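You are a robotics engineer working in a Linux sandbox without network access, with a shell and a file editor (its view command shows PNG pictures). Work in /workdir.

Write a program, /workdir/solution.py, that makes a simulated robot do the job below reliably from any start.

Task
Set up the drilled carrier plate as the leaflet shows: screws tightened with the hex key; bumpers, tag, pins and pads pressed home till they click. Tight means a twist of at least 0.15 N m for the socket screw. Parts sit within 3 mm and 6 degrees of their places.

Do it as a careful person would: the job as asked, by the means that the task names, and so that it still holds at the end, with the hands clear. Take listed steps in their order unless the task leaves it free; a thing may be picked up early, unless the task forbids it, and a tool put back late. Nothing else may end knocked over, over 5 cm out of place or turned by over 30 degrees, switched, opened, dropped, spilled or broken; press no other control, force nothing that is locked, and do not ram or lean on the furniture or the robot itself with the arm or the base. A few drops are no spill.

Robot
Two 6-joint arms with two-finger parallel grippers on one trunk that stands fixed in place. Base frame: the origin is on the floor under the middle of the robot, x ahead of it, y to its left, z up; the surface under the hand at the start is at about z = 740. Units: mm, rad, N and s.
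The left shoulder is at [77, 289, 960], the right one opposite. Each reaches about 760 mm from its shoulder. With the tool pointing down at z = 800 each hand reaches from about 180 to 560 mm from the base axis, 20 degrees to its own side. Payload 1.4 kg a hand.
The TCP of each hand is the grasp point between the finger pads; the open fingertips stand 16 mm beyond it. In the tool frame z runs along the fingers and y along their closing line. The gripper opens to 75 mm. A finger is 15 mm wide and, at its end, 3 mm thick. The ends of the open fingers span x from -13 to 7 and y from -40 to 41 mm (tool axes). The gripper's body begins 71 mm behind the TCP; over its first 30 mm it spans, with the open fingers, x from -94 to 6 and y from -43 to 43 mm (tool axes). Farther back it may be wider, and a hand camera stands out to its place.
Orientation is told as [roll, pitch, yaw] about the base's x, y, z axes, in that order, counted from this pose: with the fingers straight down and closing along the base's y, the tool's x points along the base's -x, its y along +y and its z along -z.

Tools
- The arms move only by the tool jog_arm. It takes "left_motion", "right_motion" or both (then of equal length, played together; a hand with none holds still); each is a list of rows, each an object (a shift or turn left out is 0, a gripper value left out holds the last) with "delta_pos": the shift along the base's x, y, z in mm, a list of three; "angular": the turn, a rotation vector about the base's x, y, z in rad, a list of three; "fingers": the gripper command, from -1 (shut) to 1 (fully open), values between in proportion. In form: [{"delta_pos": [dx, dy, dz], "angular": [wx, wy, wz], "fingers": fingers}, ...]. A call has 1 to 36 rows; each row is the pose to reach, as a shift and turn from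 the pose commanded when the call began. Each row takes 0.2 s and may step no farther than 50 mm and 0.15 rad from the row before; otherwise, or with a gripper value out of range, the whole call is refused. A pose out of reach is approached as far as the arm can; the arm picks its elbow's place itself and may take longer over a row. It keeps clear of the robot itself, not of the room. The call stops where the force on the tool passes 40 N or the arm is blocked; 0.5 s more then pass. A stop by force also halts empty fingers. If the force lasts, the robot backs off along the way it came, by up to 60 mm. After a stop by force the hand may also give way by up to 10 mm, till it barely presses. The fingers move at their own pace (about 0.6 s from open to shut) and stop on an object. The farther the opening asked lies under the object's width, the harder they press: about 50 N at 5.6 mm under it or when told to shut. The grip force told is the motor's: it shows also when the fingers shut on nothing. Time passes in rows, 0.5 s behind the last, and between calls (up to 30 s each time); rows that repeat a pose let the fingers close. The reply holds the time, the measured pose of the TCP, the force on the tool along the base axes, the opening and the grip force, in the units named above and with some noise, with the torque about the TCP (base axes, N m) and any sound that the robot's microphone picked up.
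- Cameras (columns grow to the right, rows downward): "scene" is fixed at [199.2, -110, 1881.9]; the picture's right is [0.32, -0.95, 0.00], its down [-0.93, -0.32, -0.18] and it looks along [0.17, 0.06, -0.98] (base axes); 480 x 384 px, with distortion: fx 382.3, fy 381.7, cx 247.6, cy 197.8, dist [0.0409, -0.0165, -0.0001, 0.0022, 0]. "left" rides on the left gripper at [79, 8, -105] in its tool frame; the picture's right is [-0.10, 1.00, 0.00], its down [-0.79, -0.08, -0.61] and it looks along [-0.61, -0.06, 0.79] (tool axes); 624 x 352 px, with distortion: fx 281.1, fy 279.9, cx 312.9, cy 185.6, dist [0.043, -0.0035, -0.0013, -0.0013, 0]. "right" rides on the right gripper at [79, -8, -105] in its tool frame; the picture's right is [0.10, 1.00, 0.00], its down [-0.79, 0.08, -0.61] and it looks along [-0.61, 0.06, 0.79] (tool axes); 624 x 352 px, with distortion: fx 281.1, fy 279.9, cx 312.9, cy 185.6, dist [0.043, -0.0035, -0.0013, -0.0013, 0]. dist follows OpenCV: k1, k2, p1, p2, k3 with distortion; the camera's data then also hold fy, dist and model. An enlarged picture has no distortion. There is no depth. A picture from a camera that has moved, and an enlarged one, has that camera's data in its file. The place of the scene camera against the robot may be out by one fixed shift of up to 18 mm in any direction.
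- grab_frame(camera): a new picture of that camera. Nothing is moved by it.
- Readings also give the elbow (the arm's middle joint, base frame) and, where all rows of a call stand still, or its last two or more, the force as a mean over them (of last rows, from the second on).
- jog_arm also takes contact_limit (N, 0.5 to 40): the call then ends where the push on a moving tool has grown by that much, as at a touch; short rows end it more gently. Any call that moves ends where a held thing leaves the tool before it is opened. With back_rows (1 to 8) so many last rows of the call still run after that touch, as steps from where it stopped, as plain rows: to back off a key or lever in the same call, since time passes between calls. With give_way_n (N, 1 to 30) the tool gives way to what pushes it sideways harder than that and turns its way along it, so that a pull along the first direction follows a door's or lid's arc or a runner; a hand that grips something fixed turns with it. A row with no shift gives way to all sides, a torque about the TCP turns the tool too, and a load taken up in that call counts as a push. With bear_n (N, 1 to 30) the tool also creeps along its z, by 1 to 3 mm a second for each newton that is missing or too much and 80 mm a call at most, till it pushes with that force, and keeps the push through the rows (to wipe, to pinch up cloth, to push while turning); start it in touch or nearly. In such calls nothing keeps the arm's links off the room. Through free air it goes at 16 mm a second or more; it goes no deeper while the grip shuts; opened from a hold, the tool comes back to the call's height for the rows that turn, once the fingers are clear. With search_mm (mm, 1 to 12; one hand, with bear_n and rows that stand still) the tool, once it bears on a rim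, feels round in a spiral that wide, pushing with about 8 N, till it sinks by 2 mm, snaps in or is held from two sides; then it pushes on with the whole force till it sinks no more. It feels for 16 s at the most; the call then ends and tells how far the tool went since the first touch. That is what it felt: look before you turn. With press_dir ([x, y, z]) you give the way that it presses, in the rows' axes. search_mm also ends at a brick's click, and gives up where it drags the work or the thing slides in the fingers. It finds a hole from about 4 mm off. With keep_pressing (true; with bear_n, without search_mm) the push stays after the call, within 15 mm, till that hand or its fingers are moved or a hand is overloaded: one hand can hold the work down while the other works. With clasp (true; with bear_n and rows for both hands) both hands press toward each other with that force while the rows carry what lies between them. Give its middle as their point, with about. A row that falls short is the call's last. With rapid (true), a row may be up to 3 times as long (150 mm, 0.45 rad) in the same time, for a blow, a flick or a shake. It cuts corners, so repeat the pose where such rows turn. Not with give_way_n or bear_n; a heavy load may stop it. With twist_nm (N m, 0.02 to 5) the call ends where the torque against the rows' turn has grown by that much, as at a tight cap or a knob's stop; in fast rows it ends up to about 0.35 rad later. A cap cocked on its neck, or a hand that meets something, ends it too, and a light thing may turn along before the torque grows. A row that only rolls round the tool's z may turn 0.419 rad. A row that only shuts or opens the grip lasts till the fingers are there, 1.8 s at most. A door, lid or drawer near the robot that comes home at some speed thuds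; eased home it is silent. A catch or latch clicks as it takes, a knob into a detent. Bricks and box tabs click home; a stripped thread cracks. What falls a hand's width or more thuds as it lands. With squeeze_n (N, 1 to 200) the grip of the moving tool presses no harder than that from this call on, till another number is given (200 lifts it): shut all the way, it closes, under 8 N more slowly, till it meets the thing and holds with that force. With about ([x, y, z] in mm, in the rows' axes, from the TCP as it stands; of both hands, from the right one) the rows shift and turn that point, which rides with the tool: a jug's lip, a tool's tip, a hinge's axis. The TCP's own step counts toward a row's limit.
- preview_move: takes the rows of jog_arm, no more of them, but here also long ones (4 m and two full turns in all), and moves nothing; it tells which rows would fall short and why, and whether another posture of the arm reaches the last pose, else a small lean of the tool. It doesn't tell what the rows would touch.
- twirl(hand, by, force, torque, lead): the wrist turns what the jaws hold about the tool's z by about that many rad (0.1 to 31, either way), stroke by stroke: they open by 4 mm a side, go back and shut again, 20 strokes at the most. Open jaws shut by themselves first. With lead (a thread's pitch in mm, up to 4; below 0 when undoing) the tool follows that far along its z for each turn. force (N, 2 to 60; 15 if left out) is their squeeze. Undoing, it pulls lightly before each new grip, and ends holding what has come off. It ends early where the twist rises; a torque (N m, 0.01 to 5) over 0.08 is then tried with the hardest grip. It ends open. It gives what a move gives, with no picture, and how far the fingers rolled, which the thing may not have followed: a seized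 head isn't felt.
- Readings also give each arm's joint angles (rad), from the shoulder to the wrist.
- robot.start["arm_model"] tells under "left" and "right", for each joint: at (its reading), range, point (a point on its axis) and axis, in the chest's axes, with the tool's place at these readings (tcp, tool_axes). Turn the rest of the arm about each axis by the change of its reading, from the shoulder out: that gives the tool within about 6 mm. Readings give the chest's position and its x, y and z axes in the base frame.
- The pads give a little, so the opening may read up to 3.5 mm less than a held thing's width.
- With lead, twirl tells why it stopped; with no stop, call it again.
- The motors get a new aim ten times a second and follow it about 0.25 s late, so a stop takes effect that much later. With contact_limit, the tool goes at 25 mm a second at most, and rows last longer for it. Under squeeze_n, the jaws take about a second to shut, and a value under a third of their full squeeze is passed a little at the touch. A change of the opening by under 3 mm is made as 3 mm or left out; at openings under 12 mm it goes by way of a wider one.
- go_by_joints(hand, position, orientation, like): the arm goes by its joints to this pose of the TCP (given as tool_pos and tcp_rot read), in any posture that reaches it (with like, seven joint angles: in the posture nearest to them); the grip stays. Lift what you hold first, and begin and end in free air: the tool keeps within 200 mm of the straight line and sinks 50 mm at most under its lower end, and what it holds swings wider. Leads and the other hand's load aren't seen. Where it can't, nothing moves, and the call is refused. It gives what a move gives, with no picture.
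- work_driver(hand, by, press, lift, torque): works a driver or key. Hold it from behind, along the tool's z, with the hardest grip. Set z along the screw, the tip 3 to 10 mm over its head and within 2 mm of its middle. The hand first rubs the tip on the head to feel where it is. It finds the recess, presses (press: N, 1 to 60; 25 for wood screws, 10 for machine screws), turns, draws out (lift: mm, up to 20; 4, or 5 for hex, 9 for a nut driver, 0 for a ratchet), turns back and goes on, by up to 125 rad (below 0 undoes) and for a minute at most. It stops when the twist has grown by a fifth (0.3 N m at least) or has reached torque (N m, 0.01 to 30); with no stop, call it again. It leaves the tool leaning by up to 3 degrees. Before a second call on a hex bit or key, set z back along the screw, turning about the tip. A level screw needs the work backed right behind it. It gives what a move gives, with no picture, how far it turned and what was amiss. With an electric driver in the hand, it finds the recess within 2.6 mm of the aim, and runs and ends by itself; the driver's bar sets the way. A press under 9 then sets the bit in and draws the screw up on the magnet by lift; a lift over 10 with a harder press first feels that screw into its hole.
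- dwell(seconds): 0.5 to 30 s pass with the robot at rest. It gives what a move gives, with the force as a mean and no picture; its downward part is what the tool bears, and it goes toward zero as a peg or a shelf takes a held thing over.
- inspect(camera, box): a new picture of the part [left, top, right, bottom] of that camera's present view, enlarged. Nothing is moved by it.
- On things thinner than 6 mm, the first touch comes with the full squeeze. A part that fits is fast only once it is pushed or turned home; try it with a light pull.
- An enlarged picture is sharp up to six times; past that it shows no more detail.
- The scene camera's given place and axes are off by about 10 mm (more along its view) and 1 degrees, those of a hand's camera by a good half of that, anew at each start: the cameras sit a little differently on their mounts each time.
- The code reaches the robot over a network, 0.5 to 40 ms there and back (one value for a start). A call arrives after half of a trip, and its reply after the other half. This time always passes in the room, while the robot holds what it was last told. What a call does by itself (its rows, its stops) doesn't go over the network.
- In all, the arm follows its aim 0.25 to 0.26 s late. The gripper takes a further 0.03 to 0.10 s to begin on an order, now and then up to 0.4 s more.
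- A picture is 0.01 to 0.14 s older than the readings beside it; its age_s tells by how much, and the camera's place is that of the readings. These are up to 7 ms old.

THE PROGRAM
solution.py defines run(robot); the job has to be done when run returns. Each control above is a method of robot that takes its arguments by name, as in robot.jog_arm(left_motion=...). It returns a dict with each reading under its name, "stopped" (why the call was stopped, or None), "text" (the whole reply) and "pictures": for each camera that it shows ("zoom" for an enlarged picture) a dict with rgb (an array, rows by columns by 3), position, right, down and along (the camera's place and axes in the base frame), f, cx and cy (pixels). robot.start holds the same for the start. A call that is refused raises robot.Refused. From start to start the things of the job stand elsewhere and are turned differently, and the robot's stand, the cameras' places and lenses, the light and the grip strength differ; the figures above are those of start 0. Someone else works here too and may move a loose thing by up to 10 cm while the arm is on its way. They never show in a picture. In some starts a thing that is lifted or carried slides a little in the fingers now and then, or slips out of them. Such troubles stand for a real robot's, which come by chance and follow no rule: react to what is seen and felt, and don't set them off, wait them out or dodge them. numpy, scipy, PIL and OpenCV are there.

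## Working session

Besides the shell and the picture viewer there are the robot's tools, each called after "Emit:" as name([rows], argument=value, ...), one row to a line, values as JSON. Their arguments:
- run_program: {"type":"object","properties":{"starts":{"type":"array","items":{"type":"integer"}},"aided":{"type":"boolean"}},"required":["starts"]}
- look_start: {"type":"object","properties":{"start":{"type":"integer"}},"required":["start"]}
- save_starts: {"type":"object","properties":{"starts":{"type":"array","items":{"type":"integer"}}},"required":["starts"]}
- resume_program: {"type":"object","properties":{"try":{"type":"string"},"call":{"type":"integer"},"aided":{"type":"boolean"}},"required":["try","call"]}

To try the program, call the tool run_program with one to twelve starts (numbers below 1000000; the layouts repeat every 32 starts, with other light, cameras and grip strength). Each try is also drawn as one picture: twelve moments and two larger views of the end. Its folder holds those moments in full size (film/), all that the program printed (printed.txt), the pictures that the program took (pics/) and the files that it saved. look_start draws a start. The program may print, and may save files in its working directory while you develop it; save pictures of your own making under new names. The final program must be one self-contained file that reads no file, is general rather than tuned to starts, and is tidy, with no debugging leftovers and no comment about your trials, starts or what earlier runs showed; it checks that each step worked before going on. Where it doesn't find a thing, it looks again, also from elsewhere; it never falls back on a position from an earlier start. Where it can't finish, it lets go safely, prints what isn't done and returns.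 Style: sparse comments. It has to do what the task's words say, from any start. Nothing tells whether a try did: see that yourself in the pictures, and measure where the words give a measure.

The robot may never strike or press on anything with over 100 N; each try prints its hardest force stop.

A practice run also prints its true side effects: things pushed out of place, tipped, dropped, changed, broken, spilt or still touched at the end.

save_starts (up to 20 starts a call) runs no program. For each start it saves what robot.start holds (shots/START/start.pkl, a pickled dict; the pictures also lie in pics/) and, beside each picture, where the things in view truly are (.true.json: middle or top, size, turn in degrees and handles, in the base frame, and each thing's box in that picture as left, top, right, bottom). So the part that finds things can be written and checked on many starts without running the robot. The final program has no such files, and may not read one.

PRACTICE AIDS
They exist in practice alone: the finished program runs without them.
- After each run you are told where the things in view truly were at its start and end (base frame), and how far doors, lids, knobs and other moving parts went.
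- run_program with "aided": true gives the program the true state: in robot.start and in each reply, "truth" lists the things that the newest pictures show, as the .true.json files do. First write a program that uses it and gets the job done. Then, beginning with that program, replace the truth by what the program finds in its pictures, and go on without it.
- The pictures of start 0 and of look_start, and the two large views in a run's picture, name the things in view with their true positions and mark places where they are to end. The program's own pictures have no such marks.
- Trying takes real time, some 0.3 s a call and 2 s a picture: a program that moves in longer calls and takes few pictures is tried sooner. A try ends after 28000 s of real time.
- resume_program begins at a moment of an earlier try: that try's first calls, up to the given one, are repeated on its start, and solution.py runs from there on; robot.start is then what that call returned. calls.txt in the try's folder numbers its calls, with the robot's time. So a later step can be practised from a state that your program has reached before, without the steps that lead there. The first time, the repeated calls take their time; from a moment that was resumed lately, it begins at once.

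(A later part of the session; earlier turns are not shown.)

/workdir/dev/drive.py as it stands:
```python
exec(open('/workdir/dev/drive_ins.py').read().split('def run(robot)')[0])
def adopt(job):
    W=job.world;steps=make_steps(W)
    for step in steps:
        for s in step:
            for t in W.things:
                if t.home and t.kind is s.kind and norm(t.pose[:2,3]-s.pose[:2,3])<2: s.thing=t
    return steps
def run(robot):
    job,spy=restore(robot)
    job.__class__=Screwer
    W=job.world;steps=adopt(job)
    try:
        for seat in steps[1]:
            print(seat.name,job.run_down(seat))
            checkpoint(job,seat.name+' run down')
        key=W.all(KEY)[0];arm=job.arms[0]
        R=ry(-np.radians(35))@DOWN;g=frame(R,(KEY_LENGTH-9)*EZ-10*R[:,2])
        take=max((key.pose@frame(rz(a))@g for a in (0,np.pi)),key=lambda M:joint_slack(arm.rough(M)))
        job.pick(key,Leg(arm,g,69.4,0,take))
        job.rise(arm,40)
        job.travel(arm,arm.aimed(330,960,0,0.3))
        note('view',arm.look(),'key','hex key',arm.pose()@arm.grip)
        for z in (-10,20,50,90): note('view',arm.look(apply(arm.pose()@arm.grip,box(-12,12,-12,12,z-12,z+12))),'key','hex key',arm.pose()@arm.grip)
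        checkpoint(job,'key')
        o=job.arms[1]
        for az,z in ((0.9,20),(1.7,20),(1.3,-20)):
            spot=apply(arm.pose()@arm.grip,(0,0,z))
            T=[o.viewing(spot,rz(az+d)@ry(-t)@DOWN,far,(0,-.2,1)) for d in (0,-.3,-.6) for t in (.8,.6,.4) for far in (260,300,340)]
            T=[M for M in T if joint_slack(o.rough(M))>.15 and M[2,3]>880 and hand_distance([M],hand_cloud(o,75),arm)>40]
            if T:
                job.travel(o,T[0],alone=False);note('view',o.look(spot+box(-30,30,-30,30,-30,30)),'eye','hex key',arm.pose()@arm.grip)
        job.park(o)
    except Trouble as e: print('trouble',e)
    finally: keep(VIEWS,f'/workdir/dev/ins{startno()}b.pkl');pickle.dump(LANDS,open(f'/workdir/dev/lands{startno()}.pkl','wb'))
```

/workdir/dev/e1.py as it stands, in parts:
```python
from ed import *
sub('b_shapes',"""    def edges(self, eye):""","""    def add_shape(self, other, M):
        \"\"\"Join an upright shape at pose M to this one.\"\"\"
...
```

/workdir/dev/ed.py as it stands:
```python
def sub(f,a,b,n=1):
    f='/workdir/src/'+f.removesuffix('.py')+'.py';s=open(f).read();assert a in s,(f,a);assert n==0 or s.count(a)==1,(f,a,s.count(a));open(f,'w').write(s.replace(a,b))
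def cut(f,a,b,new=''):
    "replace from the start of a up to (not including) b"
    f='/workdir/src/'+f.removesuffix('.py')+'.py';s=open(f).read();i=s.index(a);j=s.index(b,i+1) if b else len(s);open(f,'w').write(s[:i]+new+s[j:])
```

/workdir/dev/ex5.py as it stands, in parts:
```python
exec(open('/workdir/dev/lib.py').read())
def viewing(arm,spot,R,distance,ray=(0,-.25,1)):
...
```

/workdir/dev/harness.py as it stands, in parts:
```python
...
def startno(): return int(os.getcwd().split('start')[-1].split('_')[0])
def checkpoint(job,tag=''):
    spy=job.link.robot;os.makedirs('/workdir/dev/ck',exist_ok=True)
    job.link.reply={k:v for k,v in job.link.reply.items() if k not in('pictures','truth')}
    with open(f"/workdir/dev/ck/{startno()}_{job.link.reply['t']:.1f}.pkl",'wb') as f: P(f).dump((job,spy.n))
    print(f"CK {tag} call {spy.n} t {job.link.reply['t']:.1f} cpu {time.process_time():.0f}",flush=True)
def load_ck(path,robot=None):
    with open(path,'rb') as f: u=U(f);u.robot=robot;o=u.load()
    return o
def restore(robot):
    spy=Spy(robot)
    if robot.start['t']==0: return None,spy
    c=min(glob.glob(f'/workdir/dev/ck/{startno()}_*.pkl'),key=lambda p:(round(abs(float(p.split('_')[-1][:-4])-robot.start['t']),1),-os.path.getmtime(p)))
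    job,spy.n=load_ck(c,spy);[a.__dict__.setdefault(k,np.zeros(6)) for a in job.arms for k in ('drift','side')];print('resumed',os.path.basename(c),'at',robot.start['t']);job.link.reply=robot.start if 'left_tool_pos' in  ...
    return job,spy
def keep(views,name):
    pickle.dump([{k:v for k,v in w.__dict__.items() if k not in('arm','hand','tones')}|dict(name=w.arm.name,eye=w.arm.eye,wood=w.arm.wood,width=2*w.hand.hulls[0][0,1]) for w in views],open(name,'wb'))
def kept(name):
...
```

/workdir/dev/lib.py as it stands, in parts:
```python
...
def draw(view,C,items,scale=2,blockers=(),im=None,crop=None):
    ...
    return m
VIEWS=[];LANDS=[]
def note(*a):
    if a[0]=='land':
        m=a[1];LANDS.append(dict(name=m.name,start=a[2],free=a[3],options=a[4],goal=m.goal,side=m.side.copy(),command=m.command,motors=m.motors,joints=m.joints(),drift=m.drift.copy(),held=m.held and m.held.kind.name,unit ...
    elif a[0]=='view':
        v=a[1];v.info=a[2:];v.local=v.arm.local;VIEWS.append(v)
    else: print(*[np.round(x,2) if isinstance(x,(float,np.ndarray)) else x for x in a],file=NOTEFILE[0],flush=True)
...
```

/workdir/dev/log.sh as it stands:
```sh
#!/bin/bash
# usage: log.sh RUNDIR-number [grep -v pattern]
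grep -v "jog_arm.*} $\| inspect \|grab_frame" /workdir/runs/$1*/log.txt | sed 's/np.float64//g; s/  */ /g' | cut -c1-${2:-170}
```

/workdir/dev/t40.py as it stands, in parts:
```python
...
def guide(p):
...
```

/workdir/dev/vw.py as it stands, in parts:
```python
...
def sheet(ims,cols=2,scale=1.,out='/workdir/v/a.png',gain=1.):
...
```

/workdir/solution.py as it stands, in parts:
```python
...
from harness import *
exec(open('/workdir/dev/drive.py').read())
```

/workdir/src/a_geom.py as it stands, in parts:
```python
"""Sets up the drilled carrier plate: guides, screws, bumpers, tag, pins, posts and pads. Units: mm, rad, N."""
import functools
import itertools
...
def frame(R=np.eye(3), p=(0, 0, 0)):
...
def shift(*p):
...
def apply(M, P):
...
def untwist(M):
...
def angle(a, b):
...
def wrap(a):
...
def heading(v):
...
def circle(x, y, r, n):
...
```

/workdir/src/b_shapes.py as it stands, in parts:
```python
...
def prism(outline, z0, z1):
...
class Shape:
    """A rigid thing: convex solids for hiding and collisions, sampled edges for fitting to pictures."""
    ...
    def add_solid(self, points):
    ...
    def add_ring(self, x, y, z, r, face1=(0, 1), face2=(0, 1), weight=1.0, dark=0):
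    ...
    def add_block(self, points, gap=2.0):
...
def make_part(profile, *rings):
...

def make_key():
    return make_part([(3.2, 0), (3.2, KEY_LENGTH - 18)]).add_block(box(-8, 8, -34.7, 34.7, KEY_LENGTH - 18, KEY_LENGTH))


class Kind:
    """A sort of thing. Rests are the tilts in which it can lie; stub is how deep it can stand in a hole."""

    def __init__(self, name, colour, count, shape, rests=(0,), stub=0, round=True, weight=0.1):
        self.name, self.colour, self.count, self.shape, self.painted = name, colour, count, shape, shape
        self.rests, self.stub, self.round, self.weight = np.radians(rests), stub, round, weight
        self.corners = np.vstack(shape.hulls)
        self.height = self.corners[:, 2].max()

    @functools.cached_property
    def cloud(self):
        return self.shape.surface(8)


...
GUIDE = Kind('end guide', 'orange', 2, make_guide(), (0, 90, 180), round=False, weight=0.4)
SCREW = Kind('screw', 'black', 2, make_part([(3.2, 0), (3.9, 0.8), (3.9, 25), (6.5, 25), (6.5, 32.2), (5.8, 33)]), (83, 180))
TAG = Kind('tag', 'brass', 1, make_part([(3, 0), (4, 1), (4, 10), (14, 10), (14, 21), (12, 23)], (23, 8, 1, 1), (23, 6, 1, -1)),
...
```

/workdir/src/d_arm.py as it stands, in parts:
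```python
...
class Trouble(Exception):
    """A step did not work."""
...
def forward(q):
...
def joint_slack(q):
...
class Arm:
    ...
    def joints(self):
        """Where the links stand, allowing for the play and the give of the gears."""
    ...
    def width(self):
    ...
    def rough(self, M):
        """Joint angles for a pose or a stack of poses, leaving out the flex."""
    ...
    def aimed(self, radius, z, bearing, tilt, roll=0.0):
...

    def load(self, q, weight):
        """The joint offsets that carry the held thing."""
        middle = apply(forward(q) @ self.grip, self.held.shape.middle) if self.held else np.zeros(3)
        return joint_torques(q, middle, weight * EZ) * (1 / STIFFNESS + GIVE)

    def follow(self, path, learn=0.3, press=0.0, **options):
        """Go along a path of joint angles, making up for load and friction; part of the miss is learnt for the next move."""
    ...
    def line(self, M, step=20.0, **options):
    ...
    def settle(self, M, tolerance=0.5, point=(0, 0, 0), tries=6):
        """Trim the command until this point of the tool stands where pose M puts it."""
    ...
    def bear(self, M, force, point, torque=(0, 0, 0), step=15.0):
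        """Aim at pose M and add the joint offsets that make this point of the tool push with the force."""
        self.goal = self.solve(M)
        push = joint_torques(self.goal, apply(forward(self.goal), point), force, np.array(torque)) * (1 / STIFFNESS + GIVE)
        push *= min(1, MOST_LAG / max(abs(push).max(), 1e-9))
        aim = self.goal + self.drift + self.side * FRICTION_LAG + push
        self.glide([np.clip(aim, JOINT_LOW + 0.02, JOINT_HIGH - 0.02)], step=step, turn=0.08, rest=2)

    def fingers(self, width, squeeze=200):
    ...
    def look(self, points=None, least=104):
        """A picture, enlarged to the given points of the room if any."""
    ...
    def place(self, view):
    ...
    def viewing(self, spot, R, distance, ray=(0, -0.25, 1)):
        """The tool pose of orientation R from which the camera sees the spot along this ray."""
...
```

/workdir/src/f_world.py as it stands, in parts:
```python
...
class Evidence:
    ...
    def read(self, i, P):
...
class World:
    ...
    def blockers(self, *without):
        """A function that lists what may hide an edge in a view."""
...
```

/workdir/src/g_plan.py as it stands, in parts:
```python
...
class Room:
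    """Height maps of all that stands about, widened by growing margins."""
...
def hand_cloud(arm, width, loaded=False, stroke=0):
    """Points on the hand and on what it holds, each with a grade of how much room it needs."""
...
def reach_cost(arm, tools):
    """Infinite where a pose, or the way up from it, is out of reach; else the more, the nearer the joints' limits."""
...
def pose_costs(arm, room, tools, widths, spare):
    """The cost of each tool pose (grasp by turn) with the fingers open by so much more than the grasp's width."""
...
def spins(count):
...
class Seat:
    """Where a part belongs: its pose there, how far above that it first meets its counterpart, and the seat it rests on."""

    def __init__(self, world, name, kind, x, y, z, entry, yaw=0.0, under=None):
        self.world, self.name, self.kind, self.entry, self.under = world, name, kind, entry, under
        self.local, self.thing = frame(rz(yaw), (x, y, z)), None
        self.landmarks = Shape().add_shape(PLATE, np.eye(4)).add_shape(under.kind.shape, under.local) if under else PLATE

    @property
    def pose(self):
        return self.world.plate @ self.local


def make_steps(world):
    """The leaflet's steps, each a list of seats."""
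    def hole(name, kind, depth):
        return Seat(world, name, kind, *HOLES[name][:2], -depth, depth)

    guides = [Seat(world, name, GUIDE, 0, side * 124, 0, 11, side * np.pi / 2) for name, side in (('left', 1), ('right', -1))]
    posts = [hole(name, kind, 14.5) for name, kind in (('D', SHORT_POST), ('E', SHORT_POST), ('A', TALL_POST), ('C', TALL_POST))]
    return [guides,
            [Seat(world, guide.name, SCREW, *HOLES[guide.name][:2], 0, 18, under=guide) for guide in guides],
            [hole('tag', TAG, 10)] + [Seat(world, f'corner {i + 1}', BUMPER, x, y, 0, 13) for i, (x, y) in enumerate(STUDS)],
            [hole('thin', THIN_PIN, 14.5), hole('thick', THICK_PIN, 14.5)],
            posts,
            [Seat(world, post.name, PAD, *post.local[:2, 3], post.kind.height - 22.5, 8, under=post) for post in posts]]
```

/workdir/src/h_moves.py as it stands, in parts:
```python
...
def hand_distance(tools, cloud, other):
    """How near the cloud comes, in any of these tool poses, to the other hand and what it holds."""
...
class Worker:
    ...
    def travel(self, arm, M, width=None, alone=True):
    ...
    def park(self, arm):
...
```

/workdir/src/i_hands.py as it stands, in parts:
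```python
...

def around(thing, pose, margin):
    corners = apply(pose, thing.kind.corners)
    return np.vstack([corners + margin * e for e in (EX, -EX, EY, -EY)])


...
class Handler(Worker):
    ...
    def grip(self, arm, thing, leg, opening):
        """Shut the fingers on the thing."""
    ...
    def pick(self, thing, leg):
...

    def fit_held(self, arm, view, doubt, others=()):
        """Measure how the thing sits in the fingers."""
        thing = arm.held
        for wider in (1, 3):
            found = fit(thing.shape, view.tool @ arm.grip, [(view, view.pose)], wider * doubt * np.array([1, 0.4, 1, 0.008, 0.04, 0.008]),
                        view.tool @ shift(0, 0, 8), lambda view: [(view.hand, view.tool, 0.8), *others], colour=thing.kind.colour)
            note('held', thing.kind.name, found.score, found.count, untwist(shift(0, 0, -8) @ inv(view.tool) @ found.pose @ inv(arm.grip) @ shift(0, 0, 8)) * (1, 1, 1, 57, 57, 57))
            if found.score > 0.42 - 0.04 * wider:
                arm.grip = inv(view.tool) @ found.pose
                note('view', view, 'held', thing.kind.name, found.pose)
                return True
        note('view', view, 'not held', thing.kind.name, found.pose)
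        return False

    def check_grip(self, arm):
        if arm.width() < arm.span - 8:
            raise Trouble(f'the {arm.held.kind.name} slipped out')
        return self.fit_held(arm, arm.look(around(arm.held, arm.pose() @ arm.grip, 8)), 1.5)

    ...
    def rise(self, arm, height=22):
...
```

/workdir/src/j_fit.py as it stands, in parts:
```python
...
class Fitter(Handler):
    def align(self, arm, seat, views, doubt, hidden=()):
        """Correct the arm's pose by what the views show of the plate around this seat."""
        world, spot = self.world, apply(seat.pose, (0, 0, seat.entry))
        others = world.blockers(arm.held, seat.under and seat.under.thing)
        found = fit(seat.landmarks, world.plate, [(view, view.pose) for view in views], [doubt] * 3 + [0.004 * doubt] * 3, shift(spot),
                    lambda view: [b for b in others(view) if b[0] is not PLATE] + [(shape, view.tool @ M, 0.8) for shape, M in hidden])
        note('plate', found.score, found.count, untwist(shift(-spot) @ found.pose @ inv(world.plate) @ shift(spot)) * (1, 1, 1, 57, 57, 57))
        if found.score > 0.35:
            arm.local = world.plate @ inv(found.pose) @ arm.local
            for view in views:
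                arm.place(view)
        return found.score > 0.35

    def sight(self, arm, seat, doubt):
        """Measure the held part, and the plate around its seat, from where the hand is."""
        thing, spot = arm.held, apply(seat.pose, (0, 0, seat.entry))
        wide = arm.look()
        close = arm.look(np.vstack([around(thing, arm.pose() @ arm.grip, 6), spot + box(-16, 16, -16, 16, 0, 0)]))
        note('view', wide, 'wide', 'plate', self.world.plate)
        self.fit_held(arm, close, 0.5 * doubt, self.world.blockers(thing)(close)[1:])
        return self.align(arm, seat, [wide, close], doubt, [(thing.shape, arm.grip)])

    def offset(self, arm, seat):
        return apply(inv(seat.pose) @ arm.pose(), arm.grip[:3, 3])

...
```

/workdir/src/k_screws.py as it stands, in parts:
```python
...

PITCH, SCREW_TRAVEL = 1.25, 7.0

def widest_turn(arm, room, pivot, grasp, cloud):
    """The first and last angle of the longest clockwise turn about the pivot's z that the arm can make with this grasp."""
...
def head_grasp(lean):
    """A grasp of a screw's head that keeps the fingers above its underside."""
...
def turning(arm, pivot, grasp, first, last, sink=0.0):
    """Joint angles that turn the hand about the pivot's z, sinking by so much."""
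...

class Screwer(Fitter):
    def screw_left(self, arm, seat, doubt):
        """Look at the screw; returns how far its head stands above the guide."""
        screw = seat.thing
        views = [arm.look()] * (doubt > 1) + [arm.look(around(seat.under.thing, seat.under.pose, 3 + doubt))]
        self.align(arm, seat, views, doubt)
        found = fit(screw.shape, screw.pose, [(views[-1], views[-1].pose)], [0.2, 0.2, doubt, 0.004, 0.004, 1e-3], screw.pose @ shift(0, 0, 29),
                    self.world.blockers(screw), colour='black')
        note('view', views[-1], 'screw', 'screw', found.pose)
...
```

View /workdir/v/a.png

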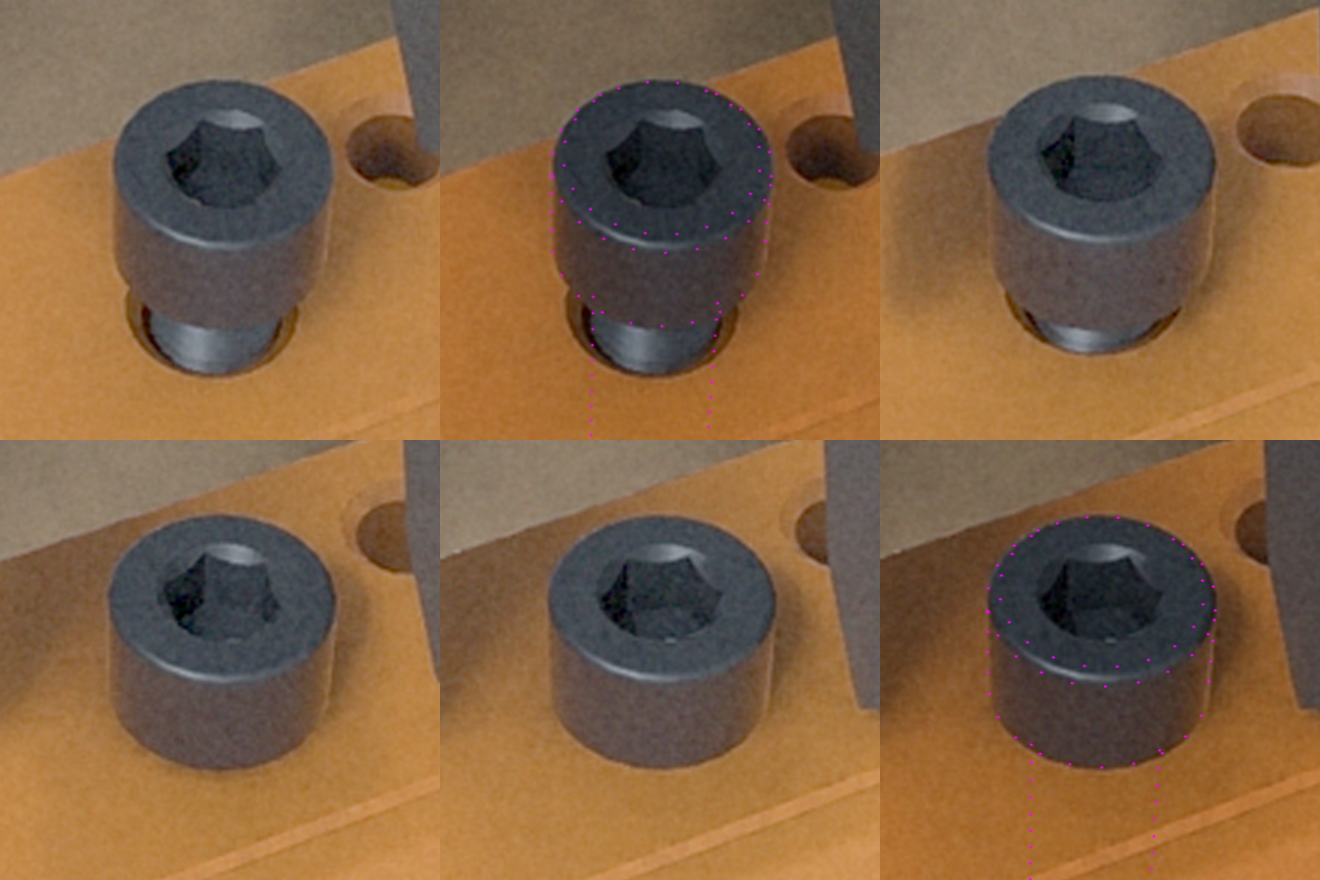

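```bash
cd /workdir/dev
cat > e2.py <<'E'
from ed import *
sub('b_shapes',"make_part([(3.2, 0), (3.9, 0.8), (3.9, 25), (6.5, 25), (6.5, 32.2), (5.8, 33)])","make_part([(3.2, 0), (3.9, 0.8), (3.9, 25), (6.5, 25), (6.5, 32.6), (6.1, 33)], (33, 3.8, 0.5, 0))")
cut('b_shapes',"def make_key():","class Kind:",'''def make_key():
    handle = np.vstack([box(-x, x, -y, y, -z, z) for x, y, z in (8, 34.7, 9) - 1.7 * (1 - np.eye(3))])
    key = make_part([(3.2, 0), (3.2, KEY_LENGTH - 18)]).add_block(handle + (KEY_LENGTH - 9) * EZ)
    key.sunk = 0.6
    return key


''')
sub('d_arm',"""        aim = self.goal + self.drift""","""        self.side = np.clip(self.side + (self.goal + push - self.joints()) / 0.002, -1, 1)
        aim = self.goal + self.drift""")
sub('g_plan','''    @property
    def pose(self):
        return self.world.plate @ self.local
''','''    @property
    def root(self):
        return self.world.plate

    @property
    def pose(self):
        return self.root @ self.local


class KeyStand(Seat):
    """The key's place in its block."""

    def __init__(self, world, block, key):
        local = inv(block.pose) @ key.pose
        super().__init__(world, 'its block', KEY, 0, 0, BLOCK.height - KEY.stub, KEY.stub, heading(local[:3, 0]))
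        self.block, self.landmarks = block, block.shape

    @property
    def root(self):
        return self.block.pose
''')
cut('j_fit',"    def align(","    def offset(",'''    def align(self, arm, seat, views, doubt, hidden=()):
        """Correct the arm's pose by what the views show around this seat."""
        spot, others = apply(seat.pose, (0, 0, seat.entry)), self.world.blockers(arm.held, seat.under and seat.under.thing)
        found = fit(seat.landmarks, seat.root, [(view, view.pose) for view in views], [doubt] * 3 + [0.004 * doubt] * 3, shift(spot),
                    lambda view: [b for b in others(view) if b[1] is not seat.root] + [(shape, view.tool @ M, 0.8) for shape, M in hidden])
        note('plate', found.score, found.count, untwist(shift(-spot) @ found.pose @ inv(seat.root) @ shift(spot)) * (1, 1, 1, 57, 57, 57))
        if found.score > 0.35:
            arm.local = seat.root @ inv(found.pose) @ arm.local
            for view in views:
                arm.place(view)
        return found.score > 0.35

    def sight(self, arm, seat, doubt):
        """Measure the held part, and the things around its seat, from where the hand is."""
        thing, spot = arm.held, apply(seat.pose, (0, 0, seat.entry))
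        foot = apply(arm.pose() @ arm.grip, thing.kind.cloud[thing.kind.cloud[:, 2] < 42])
        views = [arm.look(), arm.look(np.vstack([widened(foot, 6), spot + box(-16, 16, -16, 16, -6, 0)]))]
        self.fit_held(arm, views[thing.kind.height < 42:], 0.5 * doubt, self.world.blockers(thing)(views[0])[1:])
        good = self.align(arm, seat, views, doubt, [(thing.shape, arm.grip)])
        note('view', views[0], 'wide', 'plate', self.world.plate)
        return good

''')
sub('i_hands','''def around(thing, pose, margin):
    corners = apply(pose, thing.kind.corners)
    return np.vstack([corners + margin * e for e in (EX, -EX, EY, -EY)])
''','''def widened(points, margin):
    return np.vstack([points + margin * e for e in (EX, -EX, EY, -EY)])


def around(thing, pose, margin):
    return widened(apply(pose, thing.kind.corners), margin)
''')
sub('i_hands','''    def fit_held(self, arm, view, doubt, others=()):
        """Measure how the thing sits in the fingers."""
        thing = arm.held
        for wider in (1, 3):
            found = fit(thing.shape, view.tool @ arm.grip, [(view, view.pose)], wider''','''    def fit_held(self, arm, views, doubt, others=()):
        """Measure how the thing sits in the fingers."""
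        thing, view = arm.held, views[-1]
        for wider in (1, 3):
            found = fit(thing.shape, view.tool @ arm.grip, [(v, view.pose) for v in views], wider''')
sub('i_hands',"self.fit_held(arm, arm.look(around(arm.held, arm.pose() @ arm.grip, 8)), 1.5)","self.fit_held(arm, [arm.look(around(arm.held, arm.pose() @ arm.grip, 8))], 1.5)")
sub('k_screws',"PITCH, SCREW_TRAVEL = 1.25, 7.0","PITCH, SCREW_TRAVEL, SOCKET_DEPTH, TIGHT = 1.25, 6.5, 4.0, 0.45")
sub('g_plan',"*HOLES[guide.name][:2], 0, 18, under=guide)","*HOLES[guide.name][:2], -0.5, 17.5, under=guide)")
cut('k_screws',"class Screwer",None,'''def key_grasp(lean):
    """A grasp of the key's handle by its ends."""
    R = ry(-lean) @ DOWN
    return frame(R, (KEY_LENGTH - 9) * EZ - R @ (-1.5, 0, 7.5))


def socket(screw_seat):
    x, y, z = screw_seat.local[:3, 3]
    return Seat(screw_seat.world, f'the {screw_seat.name} screw', KEY, x, y, z + SCREW.height - SOCKET_DEPTH, SOCKET_DEPTH, under=screw_seat)


class Screwer(Fitter):
    def screw_height(self, arm, seat, doubt):
        """Look how high the screw stands over the place where its thread takes."""
        screw = seat.thing
        views = [arm.look() for _ in range(int(doubt > 1))] + [arm.look(around(seat.under.thing, seat.under.pose, 3 + doubt))]
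        self.align(arm, seat, views, doubt)
        found = fit(screw.shape, screw.pose, [(views[-1], views[-1].pose)], [0.2, 0.2, doubt, 0.004, 0.004, 1e-3], screw.pose @ shift(0, 0, 29),
                    self.world.blockers(screw), colour='black')
        note('view', views[-1], 'screw', 'screw', found.pose)
        note('screw', found.score, found.count, apply(inv(seat.pose) @ found.pose, (0, 0, 29)) - (0, 0, 29))
        if found.score < 0.3:
            raise Trouble(f'the {seat.name} screw is not seen in its hole')
        return apply(inv(seat.pose), found.pose[:3, 3])[2]

    def stroke(self, arm, screw, grasp, first, span):
        """Pinch the head lightly, turn it, let go and turn back."""
        pivot, sink = screw.pose, span * PITCH / (2 * np.pi)
        arm.line(pivot @ frame(rz(first)) @ grasp, step=8)
        arm.settle(pivot @ frame(rz(first)) @ grasp, 1.4, (0, 0, 14), 2)
        note('at head', apply(inv(pivot) @ arm.pose() @ inv(grasp), (0, 0, 30)) - (0, 0, 30))
        arm.fingers(0, 6)
        note('pinched', arm.width(), self.link.reply[arm.name + '_finger_force'])
        with contextlib.suppress(Stopped):
            arm.follow(turning(arm, pivot, grasp, first, first - span, sink), learn=0, press=1.0, turn=0.14)
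        note('turned', apply(inv(pivot) @ arm.pose() @ inv(grasp), (0, 0, 30)) - (0, 0, 30), arm.width())
        arm.follow([arm.goal], learn=0, width=27)
        reached = first - span + wrap(heading((inv(pivot) @ arm.pose() @ inv(grasp))[:3, 0]) - first + span)
        arm.follow(turning(arm, shift(0, 0, 1.5) @ pivot, grasp, reached, first), turn=0.14)

    def run_down(self, seat):
        """Spin the screw in by hand until a last quarter turn is left for the key."""
        screw, room, options = seat.thing, Room(self.world, seat.thing), []
        for arm, lean in itertools.product(self.arms, np.radians([5, 15, 25, 35, 45])):
            first, last = widest_turn(arm, room, seat.pose @ shift(0, 0, -SCREW_TRAVEL), head_grasp(lean), hand_cloud(arm, 27, stroke=14))
            options.append((min(first - last, 3.4) - 0.5 * lean, arm, head_grasp(lean), first, last))
        _, arm, grasp, first, last = max(options, key=lambda option: option[0])
        span = min(first - last, 3.4)
        first = (first + last + span) / 2
        note('run down', arm.name, np.degrees([angle(grasp[:3, 2], -EZ), first, span]))
        if span < 0.5:
            raise Trouble(f'there is no room to turn the {seat.name} screw')
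        self.travel(arm, shift(0, 0, 14) @ screw.pose @ frame(rz(first)) @ grasp, 27)
        self.screw_height(arm, seat, 2.5)
        arm.line(shift(0, 0, 3) @ screw.pose @ frame(rz(first)) @ grasp, step=8)
        start = self.screw_height(arm, seat, 1.0)
        bias = start if abs(start) < 0.9 else 0
        gaps, patience = [SCREW_TRAVEL + start - bias], int(9 / span) + 2
        while gaps[-1] > 0.4 and (len(gaps) < patience or gaps[-patience] - gaps[-1] > 0.3):
            self.stroke(arm, screw, grasp, first, min(span, 2 * np.pi * (gaps[-1] - 0.3) / PITCH))
            gaps.append(SCREW_TRAVEL + self.screw_height(arm, seat, 1.0) - bias)
            screw.pose = seat.pose @ shift(0, 0, gaps[-1] - SCREW_TRAVEL)
        self.rise(arm)
        note('gaps', np.array(gaps))
        if gaps[-1] > 1.3:
            raise Trouble(f'the {seat.name} screw does not run in')
        seat.local = inv(seat.root) @ screw.pose

    def take_key(self, key, seats):
        """Draw the key from its block, in the grasp that leaves most room to turn it on the screws."""
        room, options = Room(self.world, key), []
        for arm, lean, flip in itertools.product(self.arms, np.radians([10, 18, 26, 33, 39, 45]), spins(2)):
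            grasp = key_grasp(lean)
            take = key.pose @ flip @ grasp
            cost = pose_costs(arm, room, take[None, None], np.array([69.4]), 5)[0, 0] + reach_cost(arm, shift(0, 0, 12) @ take)
            if np.isfinite(cost):
                spans = [np.subtract(*widest_turn(arm, room, socket(seat).pose, grasp, hand_cloud(arm, 70))) for seat in seats]
                options.append((min(*spans, 2) - 0.2 * cost - lean, Leg(arm, grasp, 69.4, cost, take)))
        if not options:
            raise Trouble('the hex key is out of reach')
        leg = max(options, key=lambda option: option[0])[1]
        key.pose = leg.take @ inv(leg.grasp)
        note('key', leg.arm.name, np.degrees(angle(leg.take[:3, 2], -EZ)))
        self.pick(key, leg)
        self.rise(leg.arm)
        return leg.arm

    def tighten(self, arm, screw_seat):
        """Set the key in the screw and turn it, setting it again as often as needed, till the twist no longer moves it."""
        seat = socket(screw_seat)
        first, last = widest_turn(arm, Room(self.world, arm.held), seat.pose, inv(arm.grip), hand_cloud(arm, 70))
        turn = first = min(first, (first + last) / 2 + 1.4)
        note('tighten', np.degrees([first, last]))

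        def at(turn, height):
            return seat.pose @ frame(rz(turn), (0, 0, height)) @ inv(arm.grip)

        self.travel(arm, at(turn, seat.entry + 14))
        self.sight(arm, seat, 2.0)
        for _ in range(24):
            arm.line(at(turn, seat.entry + 3), step=8)
            self.sight(arm, seat, 1.0)
            arm.settle(at(turn, seat.entry + 3), 0.8, arm.grip[:3, 3], 3)
            note('settled', self.offset(arm, seat))
            arm.line(at(turn, seat.entry - 3), step=3, learn=0)
            note('touch', self.offset(arm, seat))
            begun, still, inside = turn, 0, False
            while still < 3 and turn > last and (inside or begun - turn < 1.2):
                arm.bear(at(turn, self.offset(arm, seat)[2]), -5 * EZ, arm.grip[:3, 3], -TIGHT * EZ)
                step = wrap(turn - heading((inv(seat.pose) @ arm.pose() @ arm.grip)[:3, 0]))
                turn, still, inside = turn - step, (still + 1) * (step < 0.01), self.offset(arm, seat)[2] < seat.entry - 2
                note('turn', np.degrees(turn), self.offset(arm, seat), np.degrees((inv(seat.pose) @ arm.pose() @ arm.grip)[:2, 2]), np.array(self.link.reply[arm.name + '_torque']), arm.width(), self.link.heard)
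            self.sight(arm, seat, 1.0)
            note('seen', self.offset(arm, seat))
            note('hook', self, arm, seat, at, turn, still, inside)
            arm.bear(at(turn, self.offset(arm, seat)[2]), 0 * EZ, arm.grip[:3, 3])
            arm.line(at(turn, seat.entry + 6), step=4, learn=0)
            note('out', self.offset(arm, seat))
            if inside and still == 3:
                return
            back = (first - turn) // (np.pi / 3) * np.pi / 3 if inside else first - turn
            arm.follow(turning(arm, shift(0, 0, seat.entry + 6) @ seat.pose, inv(arm.grip), turn, turn + back))
            turn += back
        raise Trouble(f'the key does not get {seat.name} tight')
''')
sub('a_geom',"import functools","import contextlib\nimport functools")
sub('d_arm','''    def load(self, q, weight):
        """The joint offsets that carry the held thing."""
        middle = apply(forward(q) @ self.grip, self.held.shape.middle) if self.held else np.zeros(3)
''','''    def load(self, q, weight):
        """The joint offsets that carry the held thing."""
        middle = apply(forward(q), apply(self.grip, self.held.shape.middle) if self.held else 14 * EZ)
''')
E
python e2.py
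python - <<'E'
s=open('/workdir/dev/lib.py').read()
s=s.replace("    elif a[0]=='view':","    elif a[0]=='hook': [h(*a[1:]) for h in HOOKS]\n    elif a[0]=='view':").replace("VIEWS=[];","HOOKS=[];VIEWS=[];")
open('/workdir/dev/lib.py','w').write(s)
s=open('/workdir/dev/drive.py').read()
s=s[:s.index('def run(robot)')]+'''def run(robot):
    global KEY_LENGTH
    job,spy=restore(robot)
    job.__class__=Screwer
    W=job.world;steps=adopt(job)
    try:
        for s in steps[1]: s.thing.pose=s.pose
        job.run_down(steps[1][0])
        checkpoint(job,'run down')
        key=W.all(KEY)[0];stand=KeyStand(W,W.all(BLOCK)[0],key)
        arm=job.take_key(key,steps[1]);job.rise(arm,20)
        job.travel(arm,arm.aimed(380,985,-.4,0.6))
        wide=arm.look();note('view',wide,'key','hex key',arm.pose()@arm.grip);vs=[wide]
        for z in (0,40,89):
            vs.append(arm.look(apply(arm.pose()@arm.grip,box(-20,20,-20-25*(z>80),20+25*(z>80),z-20,z+20))));note('view',vs[-1],'key','hex key',arm.pose()@arm.grip)
        res=[];import lib
        for L in range(80,112,2):
            lib.KEY_LENGTH=L;sh=lib.make_key()
            f=fit(sh,arm.pose()@arm.grip@shift(0,0,98-L),[(v,v.pose) for v in vs],[1,.4,1,.008,.04,.008],arm.pose()@shift(0,0,8),own_hand)
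            tip=Shape();tip.add_ring(0,0,0,3.2,(0,-1),(1,0));g=fit(tip,f.pose,[(vs[1],vs[1].pose)],[.1,.1,.7,1e-3,1e-3,1e-3],search=False)
            res.append((g.score,L,round(f.score,2),(inv(f.pose)@g.pose)[2,3],f))
        print([(round(r[0],2),r[1],r[2],round(r[3],1)) for r in res])
        o=job.arms[1];spot=apply(arm.pose()@arm.grip,(0,0,20))
        for az in (0.7,1.5):
            T=[o.viewing(spot,rz(az+d)@ry(-t)@DOWN,far,(0,-.2,1)) for d in (0,-.3,-.6) for t in (.8,.6,.4) for far in (260,300,340)]
            T=[M for M in T if joint_slack(o.rough(M))>.15 and M[2,3]>880 and hand_distance([M],hand_cloud(o,75),arm)>40]
            if T:
                job.travel(o,T[0],alone=False);note('view',o.look(spot+box(-30,30,-30,30,-30,80)),'eye','hex key',arm.pose()@arm.grip);note('view',o.look(spot+box(-3,3,-3,3,-30,0)),'eye','hex key',arm.pose()@arm.grip)
        job.park(o)
        checkpoint(job,'key')
    except Trouble as e: print('trouble',e)
    finally: keep(VIEWS,f'/workdir/dev/ins{startno()}b.pkl');pickle.dump(LANDS,open(f'/workdir/dev/lands{startno()}.pkl','wb'))
'''
open('/workdir/dev/drive.py','w').write(s)
E
export OMP_NUM_THREADS=1 OPENBLAS_NUM_THREADS=1; cat > t62.py <<'E'
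from harness import *
exec(open('drive.py').read())
job,n=load_ck('ck/0_429.5.pkl');job.__class__=Screwer;steps=adopt(job);W=job.world
key=W.all(KEY)[0];print(inv(W.all(BLOCK)[0].pose)@key.pose,len(KEY.shape.rows),KEY.painted.hulls[0].shape);KeyStand(W,W.all(BLOCK)[0],key)
job.pick=lambda *a:0;job.rise=lambda *a:0
job.take_key(key,steps[1])
E
python t62.py
```

```text
Traceback (most recent call last):
  File "/workdir/dev/t62.py", line 2, in <module>
    exec(open('drive.py').read())
    ~~~~^^^^^^^^^^^^^^^^^^^^^^^^^
  File "<string>", line 1
    exec(open('/workdir/dev/drive_ins.py').read().split('def run(robot):
                                                        ^
SyntaxError: unterminated string literal (detected at line 1)
```

```bash
cd /workdir/dev; python - <<'E'
s=open('/workdir/dev/drive.py').read()
s=s[s.index("    global KEY_LENGTH"):]
open('/workdir/dev/util.py','w').write(open('/workdir/dev/drive_ins.py').read().split('def run(robot)')[0]+'''def adopt(job):
    W=job.world;steps=make_steps(W)
    for step in steps:
        for s in step:
            for t in W.things:
                if t.home and t.kind is s.kind and norm(t.pose[:2,3]-s.pose[:2,3])<2: s.thing=t
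    return steps
''')
open('/workdir/dev/drive.py','w').write("exec(open('/workdir/dev/util.py').read())\ndef run(robot):\n"+s)
E
export OMP_NUM_THREADS=1 OPENBLAS_NUM_THREADS=1; python t62.py
```

```text
[[ 1.    0.01  0.   -0.3 ]
 [-0.01  1.    0.   -0.29]
 [-0.   -0.    1.    7.14]
 [ 0.    0.    0.    1.  ]] 396 (24, 3)
key left 38.99
```

```bash
cd /workdir/dev; python - <<'E'
s=open('/workdir/dev/drive.py').read()
s=s.replace("""        checkpoint(job,'key')
""","""        checkpoint(job,'key')
        best=max(res,key=lambda r:r[0]*r[2]-.05*abs(r[3]));lib.KEY_LENGTH=best[1]-best[3]
        KEY.__dict__.pop('cloud',0);KEY.__init__('hex key','red',1,lib.make_key(),(0,86),32,round=False,weight=.5);key.shape=KEY.shape
        arm.grip=inv(wide.tool)@best[4].pose@shift(0,0,best[3]);print('length',lib.KEY_LENGTH)
        def hook(job,arm,seat,at,turn,still,inside):
            if still==3 and inside:
                for T in (.7,1.,1.4):
                    for _ in range(2):
                        arm.bear(at(turn,job.offset(arm,seat)[2]),-5*EZ,arm.grip[:3,3],-T*EZ)
                        turn-=wrap(turn-heading((inv(seat.pose)@arm.pose()@arm.grip)[:3,0]))
                        note('more',T,np.degrees(turn),job.offset(arm,seat),np.array(job.link.reply[arm.name+'_torque']),job.link.heard)
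        HOOKS.append(hook)
        job.tighten(arm,steps[1][0])
        checkpoint(job,'tight')
""")
open('/workdir/dev/drive.py','w').write(s)
E
```

```text
(no output)
```

Emit:
resume_program(try="022_start0", call=255)

```text
start 0: the program crashed; ended at 612 s after 82 calls; force stops 0; side effects: setup key is still touched; picture: runs/024_start0/film.png
truly, at the start (base frame, mm): tall rest post middle [414.0, 237.0, 776.0], turned -124.0 degrees; tall rest post middle [291.0, 165.0, 776.0], turned 169.0 degrees; short rest post middle [289.0, 355.0, 766.0], turned 116.0 degrees; short rest post middle [275.0, 302.0, 766.0], turned -35.0 degrees; end guide middle [464.0, -449.0, 749.0], turned -19.0 degrees; end guide middle [655.0, -388.0, 749.0], turned 153.0 degrees; rest pad middle [597.0, -49.0, 747.0], turned 4.0 degrees; rest pad middle [496.0, -141.0, 747.0], turned 92.0 degrees; rest pad middle [340.0, -182.0, 755.0], turned 68.0 degrees; rest pad middle [280.0, -227.0, 747.0], turned -113.0 degrees; thin locating pin middle [407.0, 338.0, 792.0], turned -89.0 degrees; thick locating pin middle [350.0, 500.0, 752.0], turned 113.0 degrees; round data tag middle [442.0, 457.0, 751.0], turned 156.0 degrees; corner bumper middle [413.0, -359.0, 757.0], turned 11.0 degrees; corner bumper middle [498.0, -195.0, 749.0], turned 140.0 degrees; corner bumper middle [572.0, -209.0, 749.0], turned -111.0 degrees
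truly, at the end (base frame, mm): tall rest post middle [291.0, 165.0, 776.0], turned 169.0 degrees; short rest post middle [289.0, 355.0, 766.0], turned 116.0 degrees; short rest post middle [275.0, 302.0, 766.0], turned -35.0 degrees; end guide middle [449.0, 174.0, 777.0], turned 90.0 degrees; end guide middle [450.0, -74.0, 777.0], turned -90.0 degrees; rest pad middle [597.0, -49.0, 747.0], turned 4.0 degrees; rest pad middle [496.0, -141.0, 747.0], turned 92.0 degrees; rest pad middle [340.0, -182.0, 755.0], turned 68.0 degrees; rest pad middle [280.0, -227.0, 747.0], turned -113.0 degrees; thick locating pin middle [350.0, 500.0, 752.0], turned 113.0 degrees; round data tag middle [442.0, 457.0, 751.0], turned 156.0 degrees; corner bumper middle [413.0, -359.0, 757.0], turned 11.0 degrees; corner bumper middle [498.0, -195.0, 749.0], turned 140.0 degrees; corner bumper middle [572.0, -209.0, 749.0], turned -111.0 degrees; corner bumper middle [279.0, -86.0, 749.0], turned 45.0 degrees; socket screw middle [450.0, -79.0, 784.0], turned 114.0 degrees
resumed 0_429.5.pkl at 429.5
CK run down call 322 t 593.5 cpu 6
Traceback (most recent call last):
  File "<string>", line 21, in run
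  File "/workdir/src/c_vision.py", line 158, in fit
    for rows in [visible_edges(shape, now, view, C, blockers(view) if blockers else ())] if len(rows) > 3]
                 ~~~~~~~~~~~~~^^^^^^^^^^^^^^^^^^^^^^^^^^^^^^^^^^^^^^^^^^^^^^^^^^^^^^^^^
  File "/workdir/src/c_vision.py", line 107, in visible_edges
    rows = rows[~other.hides(apply(inv(N), C[:3, 3]), apply(inv(N) @ M, rows[:, :3]), grow)]
                 ~~~~~~~~~~~^^^^^^^^^^^^^^^^^^^^^^^^^^^^^^^^^^^^^^^^^^^^^^^^^^^^^^^^^^^^^^^
  File "/workdir/src/b_shapes.py", line 113, in hides
    t = np.clip((self.middle - eye) @ d.T / (d * d).sum(1), 0, 1)
                 ^^^^^^^^^^^
AttributeError: 'Shape' object has no attribute 'middle'
```

```bash
cd /workdir/dev; export OMP_NUM_THREADS=1 OPENBLAS_NUM_THREADS=1; cd ..; bash dev/log.sh 024 | grep -v "^plate\|^at head\|^turned\|^pinched" | tail -32; cd dev; cp ins0b.pkl key0.pkl; cat > t63.py <<'E'
from harness import *
vs=[v for v in kept('key0.pkl') if v.info[1]=='hex key'];print(len(vs))
ims=[draw(v,v.pose,[(KEY.shape,v.info[2])],1,[(v.hand,v.tool,.5)]) for v in vs]
sheet(ims,2,1)
E
python t63.py
```

```text
run down left [ 5. 82.4 194.81]
screw 0.65 77 [ 0.39 -0.1 0.4 ]
screw 0.65 75 [ 0.4 -0.08 0.29]
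screw 0.68 73 [ 0.34 -0.1 -0.37]
screw 0.68 73 [ 0.29 -0.08 -1.07]
screw 0.67 73 [ 0.33 -0.1 -1.79]
screw 0.68 73 [ 0.31 -0.1 -2.35]
screw 0.64 73 [ 0.3 -0.1 -3.08]
screw 0.66 73 [ 0.34 -0.11 -3.76]
screw 0.67 73 [ 0.35 -0.12 -4.43]
screw 0.65 73 [ 0.34 -0.12 -5.1 ]
screw 0.71 73 [ 0.33 -0.11 -5.82]
gaps [6.5 5.84 5.14 4.42 3.86 3.13 2.45 1.78 1.11 0.39]
key left 38.99
examine hex key 0.44 0.81 273 [-3.07 0.39 1.75]
examine hex key 0.39 0.63 265 [-1.36 0.23 -0.44]
miss [-0.32 0.48 -0.73 0.15 0.17 0.12]
closed 71.4 69.4 50.2 [-0.34 0.2 0.37 -0.27 -0.24 -0.15]
held hex key 0.43 305 [ 1.45 0.4 -1.26 -0.13 -2.01 0.66]
7
```

View /workdir/v/a.png

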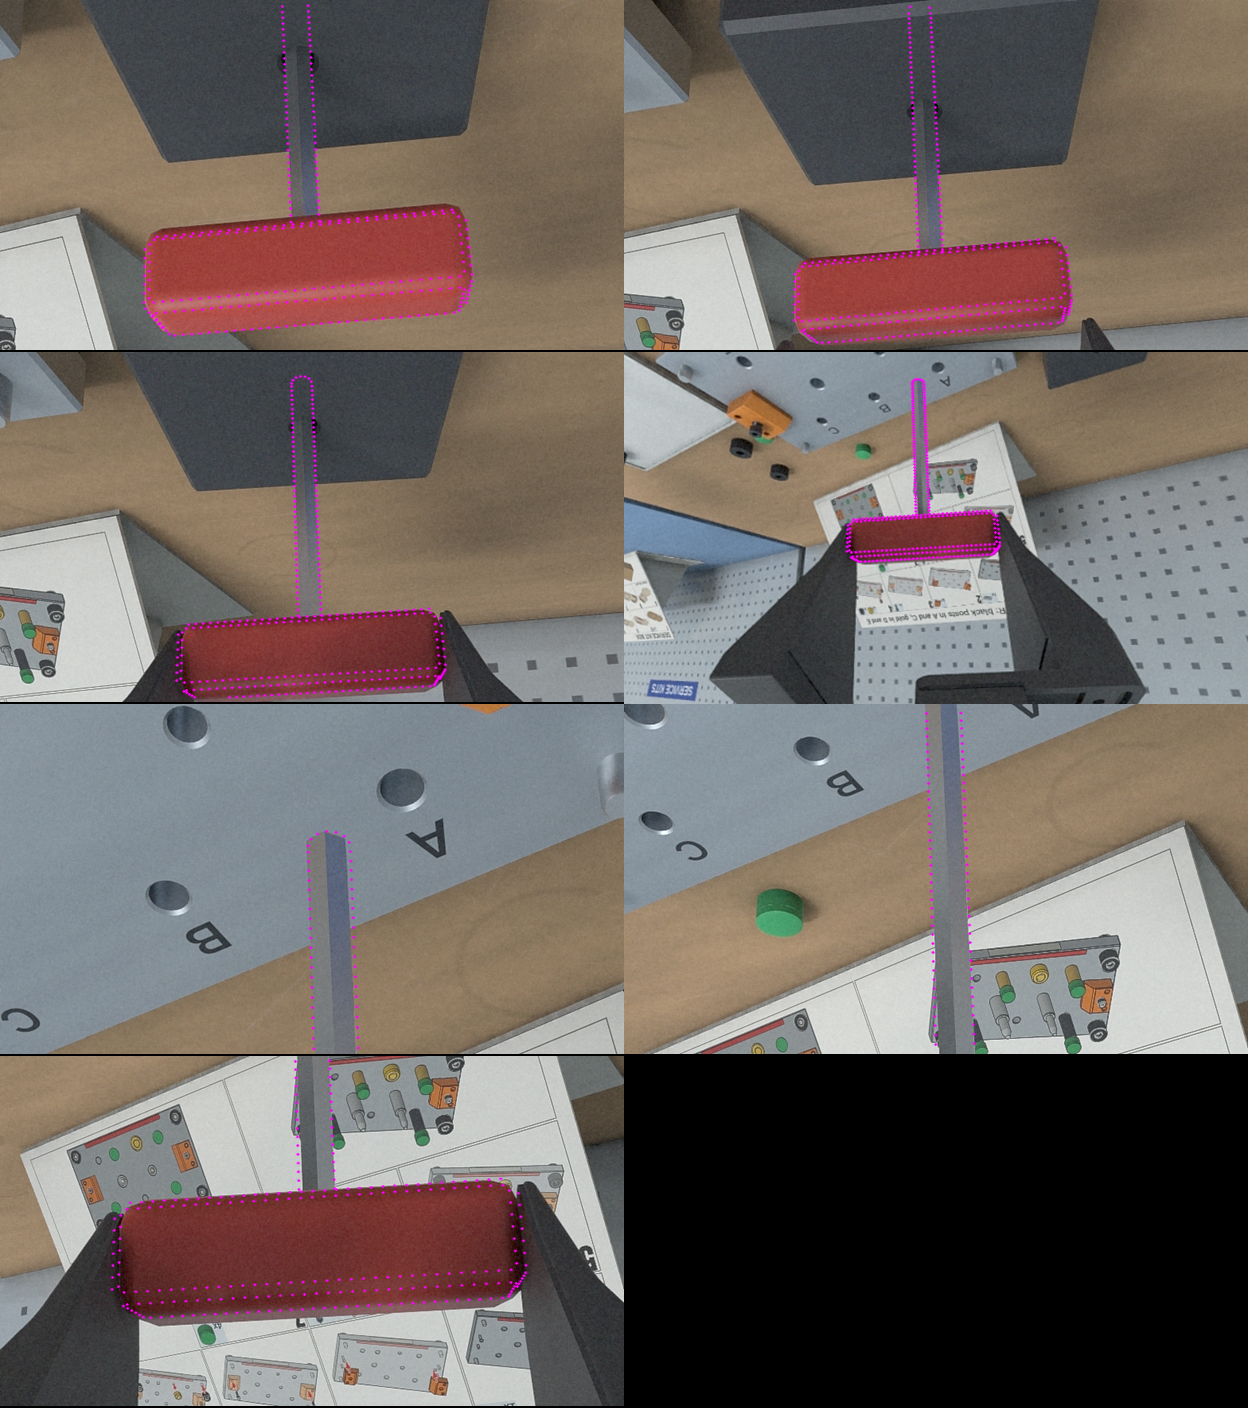

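```bash
cd /workdir/dev; export OMP_NUM_THREADS=1 OPENBLAS_NUM_THREADS=1; cat > t64.py <<'E'
from harness import *
vs=[v for v in kept('key0.pkl') if v.info[1]=='hex key']
def mk(a,b,c,L,w,h=36):
    handle=np.vstack([box(-x,x,-y,y,-z,z) for x,y,z in (a,h,b)-c*(1-np.eye(3))])
    k=Shape().add_block(handle+(L-b)*EZ)
    k.rows=k.rows;k.add_block(prism(circle(0,0,w/np.sqrt(3),6),0,L-2*b),1.5);k.sunk=.3
    return k
def silh(k):
    e=k.edges
    def f(eye):
        r=e(eye);return r[r[:,6:9].any(1)|(r[:,2]<75)]
    k.edges=f;return k
def score(p,show=False):
    k=silh(mk(*p));S=[];out=[]
    for group in ([vs[0]],[vs[1]],vs[3:]):
        v=group[0];M=v.info[2]@shift(0,0,98-p[3]);held=len(group)>1
        bl=lambda w:[(w.hand,w.tool,.8)]+([] if held else [(Shape().add_solid(box(-30,30,-30,30,-20,33)),v.info[2],0)])
        f=fit(k,M,[(w,w.pose) for w in group],[2,1,2,.01,.03 if held else .01,.02],M@shift(0,0,p[3]-9),bl);S.append(f.score)
        out+=[draw(w,w.pose,[(k,f.pose)],1,bl(w)) for w in group]
    if show: sheet(out,2,1);print(S)
    return S[0]+S[1]+2*S[2]
p=np.array([8,9,1.7,98,5.9]);best=score(p)
for it in range(3):
    for i,d in enumerate((.5,.5,.4,1,.1)):
        for s in (1,-1):
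            while True:
                q=p.copy();q[i]+=s*d/(1+it//2);x=score(q)
                if x<=best: break
                p,best=q,x
    print(p,best)
score(p,True)
E
time python t64.py
```

```text
[11.5  9.   1.7 98.   5.9] 3.1036953718541884
[11.5  9.   1.7 98.   5.9] 3.1036953718541884
[11.5   9.    1.7  98.    5.95] 3.108453490410398
[0.7413741370391698, 0.7423601968012356, 0.8123595782849964]
real	0m16.510s
user	0m14.701s
sys	0m0.814s
```

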